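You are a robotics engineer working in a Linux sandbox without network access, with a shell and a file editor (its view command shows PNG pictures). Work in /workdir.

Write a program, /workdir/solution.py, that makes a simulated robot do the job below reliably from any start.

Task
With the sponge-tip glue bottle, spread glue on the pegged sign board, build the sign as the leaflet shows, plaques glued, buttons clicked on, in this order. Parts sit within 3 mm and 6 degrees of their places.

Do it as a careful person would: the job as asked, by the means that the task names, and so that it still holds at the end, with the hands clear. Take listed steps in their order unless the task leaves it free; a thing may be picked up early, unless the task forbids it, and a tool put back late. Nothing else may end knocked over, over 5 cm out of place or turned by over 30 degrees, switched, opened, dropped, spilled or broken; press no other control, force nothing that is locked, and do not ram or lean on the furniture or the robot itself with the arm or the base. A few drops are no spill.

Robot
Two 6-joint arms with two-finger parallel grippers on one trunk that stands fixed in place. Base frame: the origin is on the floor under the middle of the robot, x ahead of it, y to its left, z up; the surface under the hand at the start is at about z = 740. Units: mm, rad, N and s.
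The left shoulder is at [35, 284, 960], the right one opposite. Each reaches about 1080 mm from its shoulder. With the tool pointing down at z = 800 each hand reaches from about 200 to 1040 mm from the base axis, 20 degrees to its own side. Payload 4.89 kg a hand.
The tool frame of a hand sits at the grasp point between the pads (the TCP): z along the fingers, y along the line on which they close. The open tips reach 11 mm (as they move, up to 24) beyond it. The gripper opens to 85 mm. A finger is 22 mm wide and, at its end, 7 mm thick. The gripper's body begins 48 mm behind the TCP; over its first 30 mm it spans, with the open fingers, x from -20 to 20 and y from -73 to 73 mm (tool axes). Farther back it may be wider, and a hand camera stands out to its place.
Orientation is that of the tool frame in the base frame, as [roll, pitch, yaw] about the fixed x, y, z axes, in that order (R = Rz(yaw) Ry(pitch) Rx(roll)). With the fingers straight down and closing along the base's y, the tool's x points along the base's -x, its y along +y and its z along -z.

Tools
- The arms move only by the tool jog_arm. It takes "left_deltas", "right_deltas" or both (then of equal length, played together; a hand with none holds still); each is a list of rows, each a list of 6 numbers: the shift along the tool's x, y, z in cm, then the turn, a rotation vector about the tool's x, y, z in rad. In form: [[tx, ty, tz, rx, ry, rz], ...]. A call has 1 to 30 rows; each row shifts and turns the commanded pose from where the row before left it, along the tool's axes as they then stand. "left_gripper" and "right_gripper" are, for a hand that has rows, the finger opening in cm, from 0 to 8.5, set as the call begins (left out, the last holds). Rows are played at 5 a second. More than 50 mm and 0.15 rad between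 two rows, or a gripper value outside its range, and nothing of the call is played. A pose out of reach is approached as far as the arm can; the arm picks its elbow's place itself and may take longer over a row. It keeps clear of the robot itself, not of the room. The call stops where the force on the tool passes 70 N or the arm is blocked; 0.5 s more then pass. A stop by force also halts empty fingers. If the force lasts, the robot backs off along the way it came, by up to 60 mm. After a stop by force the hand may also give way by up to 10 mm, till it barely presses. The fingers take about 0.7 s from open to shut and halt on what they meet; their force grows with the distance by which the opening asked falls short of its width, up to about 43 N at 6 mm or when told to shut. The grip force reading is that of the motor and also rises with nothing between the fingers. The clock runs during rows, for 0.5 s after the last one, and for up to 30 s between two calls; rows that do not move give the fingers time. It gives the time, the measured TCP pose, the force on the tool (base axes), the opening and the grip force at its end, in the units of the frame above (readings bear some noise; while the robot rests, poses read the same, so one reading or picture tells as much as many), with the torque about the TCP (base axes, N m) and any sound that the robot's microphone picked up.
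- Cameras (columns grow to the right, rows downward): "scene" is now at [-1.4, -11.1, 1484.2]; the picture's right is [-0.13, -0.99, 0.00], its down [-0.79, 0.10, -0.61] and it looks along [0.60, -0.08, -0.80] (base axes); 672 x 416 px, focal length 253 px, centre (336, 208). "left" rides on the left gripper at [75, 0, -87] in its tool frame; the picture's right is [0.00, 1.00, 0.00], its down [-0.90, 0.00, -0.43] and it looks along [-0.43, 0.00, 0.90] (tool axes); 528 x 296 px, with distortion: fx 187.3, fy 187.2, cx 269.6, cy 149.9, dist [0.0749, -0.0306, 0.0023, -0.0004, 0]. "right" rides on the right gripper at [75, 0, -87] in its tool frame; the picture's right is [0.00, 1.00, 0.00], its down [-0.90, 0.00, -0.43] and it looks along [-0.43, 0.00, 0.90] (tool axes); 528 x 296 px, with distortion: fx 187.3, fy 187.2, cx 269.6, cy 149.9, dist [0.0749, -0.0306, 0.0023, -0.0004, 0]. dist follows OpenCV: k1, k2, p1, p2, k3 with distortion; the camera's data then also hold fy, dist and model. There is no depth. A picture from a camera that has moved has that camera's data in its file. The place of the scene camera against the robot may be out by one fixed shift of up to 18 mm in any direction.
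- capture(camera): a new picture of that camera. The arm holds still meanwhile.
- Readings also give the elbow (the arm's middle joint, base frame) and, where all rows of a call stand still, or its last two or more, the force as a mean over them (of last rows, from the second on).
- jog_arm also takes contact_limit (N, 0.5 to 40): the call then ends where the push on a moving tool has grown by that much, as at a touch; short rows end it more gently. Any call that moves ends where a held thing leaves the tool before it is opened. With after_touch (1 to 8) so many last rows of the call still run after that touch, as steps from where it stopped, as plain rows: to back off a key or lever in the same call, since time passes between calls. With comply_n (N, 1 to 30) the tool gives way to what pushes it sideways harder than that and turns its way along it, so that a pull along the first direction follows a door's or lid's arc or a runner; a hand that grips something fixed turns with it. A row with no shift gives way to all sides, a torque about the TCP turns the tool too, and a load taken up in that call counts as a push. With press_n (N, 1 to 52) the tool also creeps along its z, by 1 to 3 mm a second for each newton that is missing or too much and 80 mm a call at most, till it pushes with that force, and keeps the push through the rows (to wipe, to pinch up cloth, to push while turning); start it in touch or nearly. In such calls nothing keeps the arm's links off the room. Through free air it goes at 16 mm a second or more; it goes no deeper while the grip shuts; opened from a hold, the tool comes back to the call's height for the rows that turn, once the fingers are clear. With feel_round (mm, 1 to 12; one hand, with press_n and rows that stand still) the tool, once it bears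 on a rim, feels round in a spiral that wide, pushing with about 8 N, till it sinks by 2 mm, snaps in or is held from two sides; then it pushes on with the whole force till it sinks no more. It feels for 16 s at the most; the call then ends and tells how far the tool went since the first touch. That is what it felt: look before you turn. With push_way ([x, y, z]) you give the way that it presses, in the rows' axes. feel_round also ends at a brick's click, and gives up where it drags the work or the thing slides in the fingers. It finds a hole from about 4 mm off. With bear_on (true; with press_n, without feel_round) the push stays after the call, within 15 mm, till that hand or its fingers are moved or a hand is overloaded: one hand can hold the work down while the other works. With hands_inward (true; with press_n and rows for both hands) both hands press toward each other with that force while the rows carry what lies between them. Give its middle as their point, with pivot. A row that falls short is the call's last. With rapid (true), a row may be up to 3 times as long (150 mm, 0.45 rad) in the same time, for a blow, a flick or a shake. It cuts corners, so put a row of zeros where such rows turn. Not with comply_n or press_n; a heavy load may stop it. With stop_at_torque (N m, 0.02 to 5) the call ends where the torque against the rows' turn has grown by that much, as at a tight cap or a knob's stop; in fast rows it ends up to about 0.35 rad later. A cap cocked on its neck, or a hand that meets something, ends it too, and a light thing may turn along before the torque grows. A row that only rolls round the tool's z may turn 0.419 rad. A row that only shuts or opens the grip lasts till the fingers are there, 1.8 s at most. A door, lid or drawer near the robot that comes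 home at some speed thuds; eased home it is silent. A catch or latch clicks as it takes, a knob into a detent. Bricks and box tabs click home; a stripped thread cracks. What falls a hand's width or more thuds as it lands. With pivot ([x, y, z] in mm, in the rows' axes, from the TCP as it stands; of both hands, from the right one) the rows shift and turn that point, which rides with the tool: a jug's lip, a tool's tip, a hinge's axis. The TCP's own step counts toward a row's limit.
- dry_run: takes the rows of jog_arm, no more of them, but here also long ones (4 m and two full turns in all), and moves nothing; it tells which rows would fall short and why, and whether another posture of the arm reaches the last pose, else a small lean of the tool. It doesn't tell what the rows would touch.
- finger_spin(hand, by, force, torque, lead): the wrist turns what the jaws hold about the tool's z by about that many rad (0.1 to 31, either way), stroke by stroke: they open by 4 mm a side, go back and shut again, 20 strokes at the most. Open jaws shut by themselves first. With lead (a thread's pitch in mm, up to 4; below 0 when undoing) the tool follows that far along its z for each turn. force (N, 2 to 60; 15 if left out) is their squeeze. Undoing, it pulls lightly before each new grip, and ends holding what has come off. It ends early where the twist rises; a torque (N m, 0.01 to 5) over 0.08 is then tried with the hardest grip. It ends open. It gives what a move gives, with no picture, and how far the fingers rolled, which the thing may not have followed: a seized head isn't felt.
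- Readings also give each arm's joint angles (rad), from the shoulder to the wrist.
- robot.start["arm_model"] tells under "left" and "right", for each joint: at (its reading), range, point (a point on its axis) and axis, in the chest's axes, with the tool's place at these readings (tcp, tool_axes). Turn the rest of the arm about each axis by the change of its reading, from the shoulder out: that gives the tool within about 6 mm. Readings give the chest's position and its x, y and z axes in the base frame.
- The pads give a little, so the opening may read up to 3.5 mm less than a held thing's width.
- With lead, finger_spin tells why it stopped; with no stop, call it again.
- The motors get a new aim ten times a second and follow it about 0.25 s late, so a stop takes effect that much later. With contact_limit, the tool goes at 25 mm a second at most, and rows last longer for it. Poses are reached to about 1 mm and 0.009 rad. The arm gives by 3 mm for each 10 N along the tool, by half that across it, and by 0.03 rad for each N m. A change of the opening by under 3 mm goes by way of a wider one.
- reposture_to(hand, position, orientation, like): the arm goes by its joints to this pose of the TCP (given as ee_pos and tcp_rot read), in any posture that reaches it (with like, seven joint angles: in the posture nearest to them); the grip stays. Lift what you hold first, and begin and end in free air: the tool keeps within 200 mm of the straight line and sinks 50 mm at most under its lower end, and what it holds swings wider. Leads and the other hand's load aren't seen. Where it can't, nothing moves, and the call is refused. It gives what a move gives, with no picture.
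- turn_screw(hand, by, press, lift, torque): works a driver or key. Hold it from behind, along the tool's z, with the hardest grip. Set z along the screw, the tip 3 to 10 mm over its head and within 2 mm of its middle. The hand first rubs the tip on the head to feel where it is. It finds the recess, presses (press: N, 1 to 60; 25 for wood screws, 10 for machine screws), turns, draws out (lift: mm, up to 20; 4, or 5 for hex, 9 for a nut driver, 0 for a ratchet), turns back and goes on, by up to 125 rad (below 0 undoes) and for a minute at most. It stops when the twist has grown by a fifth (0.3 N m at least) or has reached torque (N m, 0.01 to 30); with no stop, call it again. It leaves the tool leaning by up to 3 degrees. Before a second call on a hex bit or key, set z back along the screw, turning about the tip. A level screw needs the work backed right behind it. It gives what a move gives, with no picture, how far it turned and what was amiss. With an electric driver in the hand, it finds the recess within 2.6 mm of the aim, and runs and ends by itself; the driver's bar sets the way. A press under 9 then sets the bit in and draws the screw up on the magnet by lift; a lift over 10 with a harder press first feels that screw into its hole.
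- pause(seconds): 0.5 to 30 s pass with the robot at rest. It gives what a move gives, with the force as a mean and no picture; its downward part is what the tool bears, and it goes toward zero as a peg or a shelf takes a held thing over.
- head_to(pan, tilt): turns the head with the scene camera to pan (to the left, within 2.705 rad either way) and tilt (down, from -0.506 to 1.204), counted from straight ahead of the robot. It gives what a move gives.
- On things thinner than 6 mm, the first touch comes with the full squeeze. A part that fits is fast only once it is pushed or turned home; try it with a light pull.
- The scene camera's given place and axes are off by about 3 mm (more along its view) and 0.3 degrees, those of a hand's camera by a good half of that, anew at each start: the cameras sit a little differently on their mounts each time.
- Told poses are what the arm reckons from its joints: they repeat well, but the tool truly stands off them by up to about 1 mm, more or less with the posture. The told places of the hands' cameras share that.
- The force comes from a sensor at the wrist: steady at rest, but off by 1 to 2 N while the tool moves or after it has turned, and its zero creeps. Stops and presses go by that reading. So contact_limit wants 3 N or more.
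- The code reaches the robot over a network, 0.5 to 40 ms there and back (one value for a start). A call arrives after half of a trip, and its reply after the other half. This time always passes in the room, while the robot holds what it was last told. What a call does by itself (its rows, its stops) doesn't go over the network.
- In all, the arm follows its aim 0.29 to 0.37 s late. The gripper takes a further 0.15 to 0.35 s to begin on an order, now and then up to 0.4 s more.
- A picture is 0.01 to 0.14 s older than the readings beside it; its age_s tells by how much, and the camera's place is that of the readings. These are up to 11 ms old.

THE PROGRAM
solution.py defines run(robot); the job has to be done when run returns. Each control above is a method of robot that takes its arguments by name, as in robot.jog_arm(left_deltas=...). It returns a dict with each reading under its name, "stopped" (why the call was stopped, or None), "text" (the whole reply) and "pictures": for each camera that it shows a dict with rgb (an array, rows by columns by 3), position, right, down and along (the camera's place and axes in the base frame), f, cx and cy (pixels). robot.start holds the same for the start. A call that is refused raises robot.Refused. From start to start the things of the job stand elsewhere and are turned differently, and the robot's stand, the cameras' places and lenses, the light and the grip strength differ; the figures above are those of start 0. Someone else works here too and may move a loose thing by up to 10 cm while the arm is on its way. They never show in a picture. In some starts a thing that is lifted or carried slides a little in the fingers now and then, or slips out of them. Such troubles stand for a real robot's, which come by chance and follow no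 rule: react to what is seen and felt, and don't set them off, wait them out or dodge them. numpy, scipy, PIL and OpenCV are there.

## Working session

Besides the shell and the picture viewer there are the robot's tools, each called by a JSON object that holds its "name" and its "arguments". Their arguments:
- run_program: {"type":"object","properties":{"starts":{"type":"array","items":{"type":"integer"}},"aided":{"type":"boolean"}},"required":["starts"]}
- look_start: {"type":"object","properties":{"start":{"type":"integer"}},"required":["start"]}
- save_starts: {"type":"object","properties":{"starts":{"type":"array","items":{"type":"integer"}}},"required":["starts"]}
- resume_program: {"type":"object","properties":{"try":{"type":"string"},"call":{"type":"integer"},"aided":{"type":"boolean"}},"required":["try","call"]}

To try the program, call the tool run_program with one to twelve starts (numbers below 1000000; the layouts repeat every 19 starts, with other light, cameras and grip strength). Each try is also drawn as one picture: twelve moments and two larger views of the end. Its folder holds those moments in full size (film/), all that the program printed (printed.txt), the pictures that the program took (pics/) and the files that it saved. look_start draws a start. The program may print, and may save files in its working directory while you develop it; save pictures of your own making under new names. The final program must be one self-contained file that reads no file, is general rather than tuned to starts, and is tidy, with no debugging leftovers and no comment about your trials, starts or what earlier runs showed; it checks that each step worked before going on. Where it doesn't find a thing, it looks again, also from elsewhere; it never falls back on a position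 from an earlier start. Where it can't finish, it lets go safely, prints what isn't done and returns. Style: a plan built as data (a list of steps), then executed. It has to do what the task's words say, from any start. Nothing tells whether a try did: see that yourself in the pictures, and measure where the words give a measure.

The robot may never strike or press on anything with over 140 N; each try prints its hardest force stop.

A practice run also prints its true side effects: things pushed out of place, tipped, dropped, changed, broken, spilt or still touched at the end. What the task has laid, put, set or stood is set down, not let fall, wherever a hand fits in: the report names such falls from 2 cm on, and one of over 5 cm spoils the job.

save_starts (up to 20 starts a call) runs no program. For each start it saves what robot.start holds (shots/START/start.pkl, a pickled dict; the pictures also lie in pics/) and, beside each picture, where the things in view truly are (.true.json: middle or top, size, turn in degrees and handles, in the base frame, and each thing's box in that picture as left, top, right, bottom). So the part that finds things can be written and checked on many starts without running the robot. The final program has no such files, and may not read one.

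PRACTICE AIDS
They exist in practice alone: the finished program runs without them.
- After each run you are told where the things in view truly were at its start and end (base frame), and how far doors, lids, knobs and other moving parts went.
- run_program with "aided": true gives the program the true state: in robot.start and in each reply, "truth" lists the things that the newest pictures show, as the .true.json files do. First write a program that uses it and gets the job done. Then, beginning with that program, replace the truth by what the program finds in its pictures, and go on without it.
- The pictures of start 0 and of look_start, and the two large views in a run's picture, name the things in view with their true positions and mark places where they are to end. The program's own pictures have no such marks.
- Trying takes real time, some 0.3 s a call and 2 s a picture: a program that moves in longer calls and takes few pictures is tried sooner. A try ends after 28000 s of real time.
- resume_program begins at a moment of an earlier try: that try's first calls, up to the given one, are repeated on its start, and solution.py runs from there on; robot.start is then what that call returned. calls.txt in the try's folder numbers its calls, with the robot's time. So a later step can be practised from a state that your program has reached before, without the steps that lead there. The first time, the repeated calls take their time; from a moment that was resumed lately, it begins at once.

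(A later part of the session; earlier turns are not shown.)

```bash
cd /workdir && ls && wc -l src/*.py dev/*.py && cat build.sh && cat src/00_head.py src/10_shapes.py src/20_gripper.py
```

```text
build.sh
dev
pics
runs
shots
solution.py
src
start0
v
   101 src/00_head.py
   153 src/10_shapes.py
    51 src/20_gripper.py
   210 src/30_view.py
   168 src/40_kinds.py
   135 src/50_search.py
   107 src/60_arm.py
   194 src/70_table.py
   182 src/80_hands.py
   222 src/90_job.py
    17 dev/b1.py
    29 dev/b2.py
    40 dev/base.py
    26 dev/cal.py
    12 dev/det.py
     7 dev/ed.py
    36 dev/hooks.py
    55 dev/hooks2.py
    71 dev/lib.py
    10 dev/mont.py
    45 dev/parts.py
    40 dev/pegs.py
    14 dev/pegs2.py
  1523 dev/sol.py
    10 dev/t1.py
    19 dev/u.py
    18 dev/x1.py
  3495 total
#!/bin/bash
# build.sh [extra dev files]
cd /workdir; cat src/[0-9]*.py "$@" > solution.py; python3 -m pyflakes solution.py 2>/dev/null; python3 -c "import solution"
"""Glues and builds the HO HO HO sign.

Every thing is found by fitting its known shape to the pictures of the hand cameras. The job is a
list of steps (make_plan) that Job executes one by one, checking each by sight and touch.
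Lengths are in mm, angles in rad; a pose is a 4 x 4 matrix.
"""
import itertools
from dataclasses import dataclass

import cv2
import numpy as np
from numpy.linalg import inv, norm
from scipy.spatial import cKDTree
from scipy.spatial.transform import Rotation

PI = np.pi
UP = np.array([0.0, 0.0, 1.0])
TABLE_Z = 740.0
MAT_THICKNESS = 6.0


# ---------------------------------------------------------------------------------------------
# Poses
# ---------------------------------------------------------------------------------------------

def shift(x=0.0, y=0.0, z=0.0):
    pose = np.eye(4)
    pose[:3, 3] = x, y, z
    return pose


def turn(x=0.0, y=0.0, z=0.0):
    pose = np.eye(4)
    pose[:3, :3] = cv2.Rodrigues(np.array([x, y, z], float))[0]
    return pose


def motion(six):
    """The pose for a shift and a rotation vector."""
    return shift(*six[:3]) @ turn(*six[3:6])


def rotvec(pose):
    return Rotation.from_matrix(pose[:3, :3]).as_rotvec()


def apply(pose, points):
    return np.asarray(points, float) @ pose[:3, :3].T + pose[:3, 3]


def place_of(pose):
    return pose[:3, 3].copy()


def moved_to(pose, place):
    return shift(*(np.asarray(place) - pose[:3, 3])) @ pose


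def at_height(pose, z):
    return shift(z=z - pose[2, 3]) @ pose


def nudged(pose, six):
    """The pose shifted along, and turned on the spot about, the outer frame's axes."""
    return moved_to(turn(*six[3:6]) @ pose, pose[:3, 3] + six[:3])


def offset(start, end):
    """The nudge that leads from one pose to another."""
    return np.r_[end[:3, 3] - start[:3, 3], rotvec(end @ inv(start))]


def yaw_of(pose):
    return np.arctan2(pose[1, 0], pose[0, 0])


def tilt_of(pose):
    return np.arccos(np.clip(pose[2, 2], -1, 1))


def levelled(pose):
    """A round thing's pose, spun so that its y axis is level if it has tipped over."""
    if np.sin(tilt_of(pose)) < 0.3:
        return pose
    return shift(*place_of(pose)) @ turn(z=np.arctan2(pose[1, 2], pose[0, 2])) @ turn(y=tilt_of(pose))


def gap(a, b):
    """Level distance between two poses."""
    return norm(a[:2, 3] - b[:2, 3])


def unit(vectors):
    vectors = np.asarray(vectors, float)
    return vectors / (norm(vectors, axis=-1, keepdims=True) + 1e-9)


def wrap(angle, period=2 * PI):
    return (angle + period / 2) % period - period / 2


# ---------------------------------------------------------------------------------------------
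# Shapes
# ---------------------------------------------------------------------------------------------

# A sample of an edge: its place, its direction, the normals of the two faces that meet there, the
# way out of the coloured side, the height of the wall it borders and the length it stands for.
# A sharp edge shows even where both faces do; a tinted one borders the colour that the shape is
# sought by; a painted one lies flat on a face.
EDGE = np.dtype([("at", float, 3), ("along", float, 3), ("face1", float, 3), ("face2", float, 3),
                 ("out", float, 3), ("wall", float), ("length", float),
                 ("sharp", bool), ("tinted", bool), ("painted", bool)])


def edge_samples(at, along, face1, face2, length, out=None, wall=0.0, sharp=True, tinted=True,
                 painted=False):
    edges = np.zeros(len(at), EDGE)
    out = unit(np.add(face1, face2)) if out is None else out
    values = at, along, face1, face2, out, wall, length, sharp, tinted, painted
    for name, value in zip(EDGE.names, values):
        edges[name] = value
    return edges


class Shape:
    """Edge samples for fitting, and solids (pose, lower corner, upper corner, test) for hiding."""

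    def __init__(self, edges, solids=()):
        self.edges, self.solids = edges, list(solids)

    def __add__(self, other):
        return Shape(np.concatenate([self.edges, other.edges]), self.solids + other.solids)

    def placed(self, pose):
        edges = self.edges.copy()
        edges["at"] = apply(pose, edges["at"])
        for name in ("along", "face1", "face2", "out"):
            edges[name] = edges[name] @ pose[:3, :3].T
        return Shape(edges, [(pose @ own, *rest) for own, *rest in self.solids])

    def untinted(self):
        edges = self.edges.copy()
        edges["tinted"] = False
        return Shape(edges, self.solids)

    def hides(self, points, eye, steps=np.geomspace(1.5, 60, 14)):
        """Which of the points the shape hides from the eye."""
        probes = points[:, None] + steps[:, None] * unit(eye - points)[:, None]
        probes, inside = probes.reshape(-1, 3), np.zeros(len(points) * len(steps), bool)
        for pose, low, high, test in self.solids:
            local = (probes - pose[:3, 3]) @ pose[:3, :3]
            near = np.flatnonzero((local[:, 0] > low[0]) & (local[:, 0] < high[0]))
            near = near[((local[near] > low) & (local[near] < high)).all(1)]
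            inside[near] |= test(local[near])
        return inside.reshape(len(points), len(steps)).any(1)

    def seen_from(self, eye):
        """The samples that show from the eye, and which of them bound the sought colour."""
        edges = self.edges
        sight = eye - edges["at"]
        front1, front2 = ((edges[face] * sight).sum(1) > 0 for face in ("face1", "face2"))
        outline = front1 != front2
        shown = np.flatnonzero(outline | (front1 & edges["sharp"]))
        shown = shown[~self.hides(edges["at"][shown] + 0.3 * edges["out"][shown], eye)]
        return edges[shown], (edges["tinted"] & (outline | edges["painted"]))[shown]


def join(shapes):
    first, *rest = shapes
    return sum(rest, first)


def spaced(start, end, spacing):
    """Evenly spaced points inside a segment, and their spacing."""
    start, end = np.asarray(start, float), np.asarray(end, float)
    count = max(1, round(norm(end - start) / spacing))
    return start + np.outer((np.arange(count) + 0.5) / count, end - start), norm(end - start) / count


def rounded_box(width, depth, radius=0.0, centre=(0, 0), corner_points=7):
    """A counter-clockwise outline."""
    points = []
    for quarter, (sx, sy) in enumerate(((1, 1), (-1, 1), (-1, -1), (1, -1))):
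        for angle in (quarter + np.linspace(0, 1, corner_points if radius else 1)) * PI / 2:
            points.append((sx * (width / 2 - radius) + radius * np.cos(angle),
                           sy * (depth / 2 - radius) + radius * np.sin(angle)))
    points = np.array(points) + centre
    return points[norm(points - np.roll(points, 1, 0), axis=1) > 1e-6]


def prism(outline, height, cutouts=(), spacing=2.0):
    """An outline with cut-outs, extruded along z about its middle."""
    edges = []
    for loop in [np.asarray(outline, float)] + [np.asarray(c, float)[::-1] for c in cutouts]:
        for start, end in zip(loop, np.roll(loop, -1, 0)):
            along = unit([*(end - start), 0])
            for side in (1, -1):
                at, length = spaced([*start, side * height / 2], [*end, side * height / 2], spacing)
                edges.append(edge_samples(at, along, side * UP, np.cross(along, UP), length,
                                          wall=height))
    high = np.r_[np.abs(outline).max(0), height / 2]
    mask = np.zeros((4 * high[1::-1] * 2 + 2).astype(int), np.uint8)
    cv2.fillPoly(mask, [np.int32((np.asarray(loop) + high[:2]) * 4 * 16)
                        for loop in (outline, *cutouts)], 1, shift=4)
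    mask = cv2.erode(mask, np.ones((3, 3)), borderValue=0) > 0

    def test(points):
        return mask[tuple(np.rint((points + high)[:, 1::-1] * 4).astype(int).T)]
    return Shape(np.concatenate(edges), [(np.eye(4), -high, high, test)])


def lathe(profile, sharp=(), bands=None, facets=24, spacing=2.0):
    """A profile of (radius, z) points, running upwards on the outside, turned about z.

    sharp lists the points that form a visible rim. Where only some stretches of z have the sought
    colour, bands lists them.
    """
    profile = np.array(profile, float)
    angles = np.arange(facets) * 2 * PI / facets

    def around(radial, axial, lead=0.0):
        return np.c_[radial * np.cos(angles + lead), radial * np.sin(angles + lead),
                     np.full(facets, axial)]

    def tinted(z):
        return bands is None or any(low <= z <= high for low, high in bands)

    slopes = unit(np.diff(profile, axis=0))
    normals = slopes[:, ::-1] * (1, -1)
    edges = []
    for start, end, slope, normal in zip(profile, profile[1:], slopes, normals):
        points, length = spaced(start, end, spacing)
        for point in points if normal[0] > 0.05 else ():
            edges.append(edge_samples(
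                around(*point), around(*slope), around(*normal, -PI / facets),
                around(*normal, PI / facets), length, sharp=False, tinted=tinted(point[1])))
    for i, (radius, z) in list(enumerate(profile))[1:-1]:
        border = int(tinted(z - 0.1)) - int(tinted(z + 0.1))
        edges.append(edge_samples(
            around(radius, z), around(1, 0, PI / 2), around(*normals[i - 1]), around(*normals[i]),
            2 * PI * radius / facets, border * UP if border else None,
            sharp=i in sharp or border != 0, tinted=tinted(z), painted=border != 0))
    high, low = profile.max(0), profile[:, 1].min()
    mask = np.zeros((int((high[1] - low) * 4) + 2, int(high[0] * 6) + 2), np.uint8)
    cv2.fillPoly(mask, [np.int32((profile - (0, low)) * 4 * 16)], 1, shift=4)
    mask = cv2.erode(mask, np.ones((3, 3))) > 0

    def test(points):
        return mask[np.rint((points[:, 2] - low) * 4).astype(int),
                    np.rint(norm(points[:, :2], axis=1) * 4).astype(int)]
    corners = np.array([-high[0], -high[0], low]), np.array([high[0], high[0], high[1]])
    return Shape(np.concatenate(edges), [(np.eye(4), *corners, test)])


# ---------------------------------------------------------------------------------------------
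# The gripper's shape, in the tool frame
# ---------------------------------------------------------------------------------------------

WIDE_OPEN = 85.0
FINGERS_DOWN = turn(y=PI)
CAMERA_IN_TOOL = np.array([75.0, 0.0, -87.0])
CORNERS = np.array(list(itertools.product((-1, 1), repeat=3)))


def tip_reach(opening):
    """How far the fingertips stand beyond the TCP; they swing on links 57.5 mm long."""
    return np.sqrt(57.5 ** 2 - (opening / 2 - 5.7) ** 2) - 33.2


def gripper_boxes(opening):
    """Pose and half sizes of boxes round the gripper: the pads first, wrist and camera last."""
    y, tip = opening / 2, tip_reach(opening)
    bars = [((y + 3.75, tip - 38), (y + 3.75, tip), 11, 3.75),
            ((y + 10.5, tip - 38), (y + 10.5, tip - 6.5), 9, 3.75),
            ((y + 7.5, tip - 52), (y + 7.5, tip - 38), 14, 7),
            ((y + 7.5, tip - 43), (y + 33, tip - 55), 14, 6),
            ((13, -77), (y + 6, tip - 46), 19.5, 7),
            ((y / 5 + 55, -88), (y + 28, tip - 48), 14, 7.5)]
    boxes = []
    for start, end, half_width, half_thickness in bars:
        middle, (dy, dz) = np.add(start, end) / 2, np.subtract(end, start)
        for side in (1, -1):
            boxes.append((shift(0, side * middle[0], middle[1]) @ turn(-np.arctan2(side * dy, dz)),
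                          (half_width, half_thickness, np.hypot(dy, dz) / 2)))
    return boxes + [(shift(z=-70), (20, 20, 22)), (shift(z=-90), (30, 40, 20)),
                    (shift(-5, 0, -140), (50, 45, 60)), (shift(68, 0, -103), (28, 26, 22))]


def clearance(tool, opening, points):
    """The least distance between the gripper and any of the points that its tips go past."""
    local = apply(inv(tool), points)
    local = local[(norm(local - (0, 0, -70), axis=1) < 170) & (local[:, 2] < tip_reach(opening) + 0.3)]
    least = 60.0
    for pose, half in gripper_boxes(opening) if len(local) else ():
        beyond = np.abs((local - pose[:3, 3]) @ pose[:3, :3]) - half
        least = min(least, (norm(np.maximum(beyond, 0), axis=1) + np.minimum(beyond.max(1), 0)).min())
    return least


def gripper_cloud(opening):
    return np.vstack([apply(pose, list(itertools.product(
        *(np.linspace(-size, size, int(size / 8) + 2) for size in half))))
        for pose, half in gripper_boxes(opening)])
```

```bash
cd /workdir && cat src/30_view.py src/40_kinds.py
```

```text
# ---------------------------------------------------------------------------------------------
# Pictures
# ---------------------------------------------------------------------------------------------

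def ramp(values, zero, one):
    return np.clip((values - zero) / (one - zero), 0, 1)


def sample(image, pixels, how=cv2.INTER_LINEAR):
    """The image's values at an array (rows, columns, 2) of pixel positions."""
    return cv2.remap(image, pixels.astype(np.float32), None, how, borderMode=cv2.BORDER_REPLICATE)


class View:
    """A white-balanced picture with its camera. A hand's view also knows where its gripper is."""

    def __init__(self, picture, mount=np.eye(4), tool=None, opening=None):
        self.told = shift(*picture["position"])
        self.told[:3, :3] = Rotation.from_matrix(
            np.array([picture["right"], picture["down"], picture["along"]]).T).as_matrix()
        self.mount, self.tool = mount, tool
        self.focal = np.array([picture["f"], picture.get("fy", picture["f"])])
        self.centre = np.array([picture["cx"], picture["cy"]]) - 0.5
        self.dist = np.array(picture.get("dist", np.zeros(5)), float)
        image = cv2.GaussianBlur(np.asarray(picture["rgb"], np.float32), (0, 0), 0.7)
        peak = image.max(2)
        grey = (image.min(2) > 0.83 * peak) & (peak > 0.55 * np.percentile(peak, 97))
        self.image = image / np.median(image[grey] if grey.any() else peak.reshape(-1, 1), 0)
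        self.clear = np.zeros(peak.shape, np.float32)
        self.clear[3:-3, 3:-3] = 1
        self.cues = {}
        if tool is not None:
            for pose, half in gripper_boxes(opening)[:-2]:
                self.cover(apply(tool @ pose, CORNERS * half))

    @property
    def camera(self):
        return self.told @ self.mount

    def to_pixels(self, points):
        """Projects points given in the camera's frame; those outside the lens land far away."""
        depth = np.maximum(points[..., 2], 1.0)
        x, y = points[..., 0] / depth, points[..., 1] / depth
        k1, k2, p1, p2, k3 = self.dist
        r2 = np.minimum(x * x + y * y, 3.0)
        radial = 1 + r2 * (k1 + r2 * (k2 + r2 * k3))
        skew = np.clip(2 * (p1 * y + p2 * x), -0.1, 0.1)
        return np.stack([x * (radial + skew) + p2 * r2, y * (radial + skew) + p1 * r2],
                        -1) * self.focal + self.centre

    def project(self, points):
        return self.to_pixels(apply(inv(self.camera), points))

    def cover(self, points, mask=None):
        """Marks the hull of the points as hiding whatever lies behind it."""
        mask = self.clear if mask is None else mask
        pixels = self.project(points)
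        if np.abs(pixels).max() < 3000:
            hull = cv2.convexHull(np.int32(pixels))
            cv2.fillConvexPoly(mask, hull, 0)
            cv2.polylines(mask, [hull], True, 0, 5)

    def cue(self, name):
        """How much each pixel looks like a material, from 0 to 1."""
        if name not in self.cues:
            red, green, blue = np.moveaxis(self.image + 0.04, 2, 0)
            self.cues[name] = CUES[name](np.log(red / green), np.log(green / blue),
                                         self.image.mean(2) + 0.005).astype(np.float32)
        return self.cues[name]


# Materials by redness (log red/green), yellowness (log green/blue) and brightness.
CUES = {
    "red": lambda r, y, light: ramp(r - y, 0.2, 0.7),
    "green": lambda r, y, light: ramp(r, 0.0, -0.25) * ramp(y + 0.2 * r, -0.02, 0.08),
    "teal": lambda r, y, light: ramp(r, -0.05, -0.35) * ramp(y + 0.2 * r, 0.14, 0.06),
    "gold": lambda r, y, light: ramp(y, 0.3, 0.48) * ramp(y - r, 0.1, 0.22) * ramp(r, 0.0, 0.12),
    "walnut": lambda r, y, light: (ramp(r, 0.08, 0.18) * ramp(r - y, -0.09, -0.01)
                                   * ramp(r - y, 0.4, 0.2) * ramp(light, 0.8, 0.6)),
    "mat": lambda r, y, light: ramp(np.hypot(r - 0.2, y - 0.3), 0.12, 0.06),
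    "dowel": lambda r, y, light: ramp(r + y, 0.05, 0.45),
    "ink": lambda r, y, light: ramp(light, 0.85, 0.45),
    "checks": lambda r, y, light: (np.tanh(7 * np.log(light / cv2.GaussianBlur(light, (0, 0), 7)))
                                   * ramp(np.hypot(r, y), 0.4, 0.25) * 0.8),
    "white": lambda r, y, light: ramp(np.hypot(r, y), 0.2, 0.1) * ramp(light, 0.45, 0.7),
}


class Sighting:
    """The edges of a shape as one view should show them, and their matches in that view."""

    def __init__(self, view, shape, pose, cue, behind=()):
        """With a cue, only the borders of that colour are used. behind lists (shape, pose) pairs
        of things that may hide some of the edges."""
        eye = apply(inv(pose), place_of(view.camera))
        edges, bounding = shape.seen_from(eye)
        edges = edges[bounding] if cue else edges
        self.view, self.cue, self.full_length = view, cue, 1e-9
        if len(edges):
            pixels, _, scale, stretch = self.lay(edges, inv(view.camera) @ pose)
            keep = sample(view.clear, pixels[None])[0] > 0.99
            for other, where in behind:
                keep[keep] = ~other.hides(apply(inv(where) @ pose, edges["at"][keep]),
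                                          apply(inv(where), place_of(view.camera)),
                                          np.arange(3.0, 110, 4))
            share = np.minimum(edges["length"] * stretch / 2.5, 1.5)
            self.full_length += share.sum()
            wall = edges["wall"] * scale * (edges["face2"] * unit(eye - edges["at"])).sum(1)
            trust = np.where((wall > 0.3) & (wall < 3) & (cue is None), 0.1, 1.0)
            edges, share, trust = edges[keep], share[keep], trust[keep]
        else:
            share = trust = np.zeros(0)
        self.edges, self.share, self.trust = edges, share, trust

    def lay(self, edges, in_camera):
        """Pixels, outward normals, pixels per mm, and pixels per mm along each edge."""
        rotation = in_camera[:3, :3].T
        points = apply(in_camera, edges["at"])
        pixels = self.view.to_pixels(points)
        along = self.view.to_pixels(points + edges["along"] @ rotation) - pixels
        out = self.view.to_pixels(points + edges["out"] @ rotation) - pixels
        normals = unit(along[:, ::-1] * (1, -1))
        normals *= np.sign((normals * out).sum(1))[:, None]
        return pixels, normals, self.view.focal[0] / np.maximum(points[:, 2], 1), norm(along, axis=1)

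    def match(self, in_camera, reach):
        """Seeks each edge within reach pixels along its normal."""
        pixels, self.normals, _, _ = self.lay(self.edges, in_camera)
        half = 2 if self.cue else 1
        count = int(np.ceil(2 * reach)) + 1
        steps = np.arange(-count - half, count + half + 1) * 0.5
        line = pixels[:, None] + steps[:, None] * self.normals[:, None]
        side = 0.7 * (self.normals[:, ::-1] * (1, -1))[:, None]
        image = self.view.cue(self.cue) if self.cue else self.view.image
        profile = sum(sample(image, line + s * side, cv2.INTER_CUBIC) for s in (-1, 1)) / 2
        step = profile[:, :-2 * half] - profile[:, 2 * half:]
        step, steps = step if self.cue else norm(step, axis=2), steps[half + 1:-half - 1]
        before, here, after = step[:, :-2], step[:, 1:-1], step[:, 2:]
        peaks = np.where((here >= before) & (here > after), np.maximum(here, 0), 0)
        appeal = np.minimum(peaks, 0.8) if self.cue else np.sqrt(peaks)
        best = np.arange(len(pixels)), (appeal * np.exp(-0.7 * (steps / reach) ** 2)).argmax(1)
        bend = np.minimum(before[best] - 2 * here[best] + after[best], -1e-6)
        found = steps[best[1]] + np.clip(0.25 * (before[best] - after[best]) / bend, -0.3, 0.3)
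        self.targets = pixels + found[:, None] * self.normals
        self.strength = ramp(peaks[best], *((0.08, 0.4) if self.cue else (0.03, 0.12)))
        self.weights = self.strength * self.share * self.trust

    def misses(self, in_camera):
        pixels = self.view.to_pixels(apply(in_camera, self.edges["at"]))
        return ((pixels - self.targets) * self.normals).sum(1)

    def support(self, in_camera):
        """The length of edge that the picture bears out."""
        close = ramp(np.abs(self.misses(in_camera)), *((1.8, 0.8) if self.cue else (1.0, 0.4)))
        return (self.strength * self.share * close).sum()


def adjust(sightings, in_cameras, spread, reaches, start=None):
    """Robust least squares: finds the numbers for which in_cameras(numbers), the shape's pose in
    each camera, lays the edges on the pictures. spread is how far each number may be from zero."""
    spread = np.asarray(spread, float)
    numbers = np.zeros(len(spread)) if start is None else start

    def misses(at):
        return np.concatenate([s.misses(pose) for s, pose in zip(sightings, in_cameras(at))])

    for reach in reaches if sightings else ():
        for sighting, pose in zip(sightings, in_cameras(numbers)):
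            sighting.match(pose, reach)
        weights = np.concatenate([s.weights for s in sightings]) / (0.3 + 0.25 * reach) ** 2
        miss = misses(numbers)
        slopes = np.array([misses(numbers + 1e-3 * row) - miss for row in np.diag(spread)]).T / 1e-3
        change = np.zeros(len(spread))
        for tolerance in reach * np.array([1.0, 0.5, 0.3, 0.25]):
            weighted = slopes.T * (weights / (1 + ((miss + slopes @ change) / tolerance) ** 2))
            change = -np.linalg.solve(weighted @ slopes + np.eye(len(spread)),
                                      weighted @ miss + numbers / spread)
        numbers = numbers + change * spread
    return numbers


@dataclass
class Fit:
    pose: np.ndarray
    score: float    # the share of the edges in view that the pictures bear out
    seen: float     # how much of the shape the views show together, 1 for one whole view
    colour: float = 1.0     # the share of the outline that borders the right colour

    @property
    def belief(self):
        return np.sqrt(self.score * self.colour) * min(1.0, self.seen / 0.4)


def fit(views, shape, pose, spread, reaches, cue=None, behind=(), start=None):
    """Fits a shape to the views, within spread (along and about the base axes) of a pose."""
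    numbers = np.zeros(6) if start is None else offset(pose, start)
    sightings = [Sighting(view, shape, nudged(pose, numbers), cue, behind) for view in views]
    sightings = [s for s in sightings if len(s.edges) > 3]
    cameras = [inv(s.view.camera) for s in sightings]

    def in_cameras(at):
        moved = nudged(pose, at)
        return [camera @ moved for camera in cameras]

    numbers = adjust(sightings, in_cameras, spread, reaches, numbers)
    support = sum(s.support(p) for s, p in zip(sightings, in_cameras(numbers)))
    return Fit(nudged(pose, numbers), support / (sum(s.share.sum() for s in sightings) + 1e-9),
               sum(s.share.sum() / s.full_length for s in sightings))


# ---------------------------------------------------------------------------------------------
# The things of the kit. A part's frame is at its middle, with the board's axes once it is on.
# The board's frame is in the middle of its face: x to the sign's right, y to its top.
# ---------------------------------------------------------------------------------------------

BOARD_THICKNESS = 13.5
ROWS = (94.0, 0.0, -94.0)
ROW_PEGS = (-42.25, -11.75, 11.75, 42.25)
PEGS = ([(x, y, 2.5, 19.7) for x in ROW_PEGS for y in ROWS]     # x, y, radius, height
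        + [(0, y, 2.5, 9.7) for y in (47, -47)]
        + [(x, y, 3.0, 20.0) for x in (40, -40) for y in (147, -147)]
        + [(x, y, 3.0, 28.0) for x in (72, -72) for y in (143, -143)])


@dataclass(eq=False)
class Kind:
    name: str
    cue: str
    shape: Shape
    count: int = 1
    folds: int = 2          # in how many turns about z it looks the same; 0 if it is round
    grips: tuple = ()       # ways to pinch it: (x, y, turn of the pads' line from y, width)
    depths: tuple = ()      # how far below its top the fingertips may go, the best first
    attitudes: list = None  # ways in which it may lie, over the ground at the origin
    probes: list = None     # (point, cue, weight) to seek it by, if not by its outline
    detail: float = 7.0     # how far off a guess may be before its edges get mixed up
    lookalikes: object = None   # gives, for a pose, others in which it looks much the same
    cloud: np.ndarray = None    # points that stand for it as an obstacle

    def __post_init__(self):
        points = self.shape.edges["at"]
        self.half = np.abs(points).max(0)
        if self.cloud is None:
            self.cloud = points[np.unique(np.rint(points / 3.5), axis=0, return_index=True)[1]]
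        if self.attitudes is None:
            steps = int(norm(self.half[:2]) * 2 * PI / self.folds / 4) + 2 if self.folds else 1
            self.attitudes = [shift(z=-points[:, 2].min()) @ turn(z=angle) for angle in
                              np.arange(steps) * 2 * PI / max(self.folds, 1) / steps]

    def turns(self):
        """The turns that leave it looking the same."""
        folds = self.folds or 12
        return [turn(z=2 * PI * i / folds) for i in range(folds)]


def holes(places, radius):
    return [rounded_box(2 * radius, 2 * radius, radius, place, 5) for place in places]


def board_shape():
    pegs = [lathe([(0, 0), (radius, 0), (radius, height - 1.9), (radius - 0.87, height), (0, height)],
                  sharp=(3,), facets=16, spacing=3).placed(shift(x, y))
            for x, y, radius, height in PEGS]
    plank = prism(rounded_box(159.4, 309.6), BOARD_THICKNESS, spacing=4).untinted()
    return join(pegs + [plank.placed(shift(z=-BOARD_THICKNESS / 2))])


def plaque_shape():
    """A drilled plate with the borders of the gingham checks on its paper side."""
    shape = prism(rounded_box(116, 58), 8, holes([(x, 0) for x in ROW_PEGS], 2.9)).untinted()
    lines = np.r_[-57, -45.5 + 12.5 * np.arange(9)], np.r_[-28, -21 + 12.5 * np.arange(4), 28]
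    for axis, across in enumerate(np.eye(3)[:2]):
        along, others = np.eye(3)[1 - axis], lines[1 - axis]
        for i, line in enumerate(lines[axis][1:-1]):
            for start, end in zip(others + 1.5, others[1:] - 1.5):
                at, length = spaced(start * along, end * along, 3)
                shape += Shape(edge_samples(at + line * across + 4 * UP, along, UP, UP, length,
                                            across if i % 2 else -across, painted=True))
    return shape


def snowflake_shape():
    side = np.array([(8.44, 2.16), (11.96, 4.61), (15.0, 1.1)])
    arm = np.vstack([side * (1, -1), side[::-1], (5.28, 3.05)])
    outline = np.vstack([arm @ turn(z=i * PI / 3)[:2, :2].T for i in range(6)])
    return prism(outline, 10, holes([(0, 0)], 2.7), spacing=1.5)


def letter_kind(letter, colour, count):
    drilled = holes([(-15.25, 0), (15.25, 0)], 2.75)
    if letter == "H":
        half = np.array([(22, -24), (22, 24), (8.5, 24), (8.5, 5.5), (-8.5, 5.5), (-8.5, 24)])
        shape, grips = prism(np.vstack([half, -half]), 12, drilled), [(12, 0, 0, 48)]
    else:
        shape = prism(rounded_box(44, 48, 17), 12, [rounded_box(17, 25, 7.2)] + drilled)
        grips = [(0, 0, 0, 48)]
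    return Kind(f"{colour} {letter}", colour, shape, count, grips=(*grips, (0, 0, PI / 2, 44)),
                depths=(8, 5.5))


def tipped(height, tilt, ways):
    """Attitudes tipped over by an angle in so many directions."""
    return [shift(z=height) @ turn(z=2 * PI * i / ways) @ turn(y=tilt) for i in range(ways)]


def bottle_kind():
    """The bottle's z runs from the sponge to its other end."""
    profile = [(0, -49), (9.7, -49), (9.7, -45.8), (12, -45.5), (12, -38), (16.6, -27.3),
               (16.6, 24), (16.6, 35), (16.6, 46), (13.3, 49), (0, 49)]
    probes = [((radius * np.cos(angle), radius * np.sin(angle), z), "teal", weight)
              for radius, z, weight in ((16, 29.5, 0.1), (12, -42, 0.05))
              for angle in np.arange(10) * PI / 5]
    probes += [((0, 0, z), cue, weight) for z in (-20, 45, 49)
               for cue, weight in (("white", 0.04), ("teal", -0.3))]
    attitudes = tipped(49, 0, 1)
    for tilt in (0.6, 0.9, 1.2, PI / 2):
        attitudes += tipped(49 * np.cos(tilt) + 16.6 * np.sin(tilt) ** 4, tilt, 24)
    return Kind("glue bottle", "teal", lathe(profile, bands=[(-45.5, -38), (24, 35)], spacing=3),
                folds=0, attitudes=attitudes, probes=probes)


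def leaflet_kind():
    """A sheet on a sloping stand, with the two dark pictures of the finished sign."""
    slope = turn(PI / 3)
    shape = prism(rounded_box(420, 297), 1, spacing=8).placed(shift(y=156, z=-0.6)).untinted()
    for picture in ([(82.5, 17.5), (118, 17.5), (118, 85.6), (82.5, 85.6)],
                    [(-136, 32.5), (-94.4, 19), (-65.6, 83), (-106, 94)]):
        for start, end in zip(picture, np.roll(picture, -1, 0)):
            (at, length), along = spaced([*start, 0], [*end, 0], 3), unit([*(end - start), 0])
            shape += Shape(edge_samples(at, along, UP, UP, length, np.cross(along, UP), painted=True))
    face = apply(slope, list(itertools.product(range(-212, 213, 8), range(4, 310, 8), [1])))
    return Kind("leaflet", "ink", shape.placed(slope), folds=1, cloud=face, detail=12,
                attitudes=[turn(z=angle - PI / 2) for angle in np.arange(-0.4, 0.4, 0.03)])


LEAFLET = leaflet_kind()
BOARD = Kind("board", "dowel", board_shape())
PLAQUE = Kind("plaque", "checks", plaque_shape(), 3, depths=(6, 4.5), detail=5,
              grips=tuple((x, 0, 0, 58) for x in (15, 0, 30)), attitudes=tipped(4, 0, 72),
              lookalikes=lambda pose: [pose @ shift(-3.5, -4.5) @ turn(z=PI)])
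SNOWFLAKE = Kind("snowflake", "gold", snowflake_shape(), 2, folds=6, depths=(7.5, 5),
                 grips=((0, 0, PI / 2, 30),), detail=2.5, attitudes=tipped(5, 0, 48)[:8])
RED_H, GREEN_H = letter_kind("H", "red", 2), letter_kind("H", "green", 1)
RED_O, GREEN_O = letter_kind("O", "red", 2), letter_kind("O", "green", 1)
SHORT_RAIL = Kind("short rail", "walnut",
                  prism(rounded_box(126, 16), 20, holes([(-40, 0), (40, 0)], 3.25)), 2,
                  grips=tuple((x, 0, 0, 16) for x in (0, 22, 45)), depths=(12, 6))
LONG_RAIL = Kind("long rail", "walnut",
                 prism(rounded_box(16, 310), 20, holes([(0, -143), (0, 143)], 3.25), spacing=3), 2,
                 grips=tuple((0, y, PI / 2, 16) for y in (52, 40, 0, 85)), depths=(12, 6))
BUTTON = Kind("button", "gold",
              lathe([(0, 2), (3.3, 2), (3.3, -7), (8, -7), (8, 2.7), (6.9, 5.2), (3.8, 7), (0, 7)],
                    sharp=(2, 3)), 4, folds=0, grips=((0, 0, 0, 16),), depths=(11.5, 9),
              lookalikes=lambda pose: [moved_to(attitude, place_of(pose)) for attitude in
                                       tipped(0, 0, 1) + tipped(0, PI, 1) + tipped(0, PI / 2, 10)])
BOTTLE = bottle_kind()
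CUP = Kind("bottle stand", "teal",
           lathe([(18, -16), (20.5, -16), (20.5, 16), (18, 16), (18, -15.9)],
                 sharp=(2, 3), facets=36, spacing=4), folds=0)
LOOSE_KINDS = (LONG_RAIL, SHORT_RAIL, PLAQUE, RED_H, RED_O, GREEN_H, GREEN_O, CUP, BOTTLE,
               SNOWFLAKE, BUTTON)


@dataclass(eq=False)
class Thing:
    kind: Kind
    pose: np.ndarray
    score: float = 1.0

    def cloud(self):
        return apply(self.pose, self.kind.cloud)

    def overlaps(self, other):
        """Whether a good share of either one lies within the other's bounds."""
        return any((np.abs(apply(inv(a.pose), b.cloud())) < a.kind.half + (1, 1, 5)).all(1).mean()
                   > 0.45 for a, b in ((self, other), (other, self)))
```

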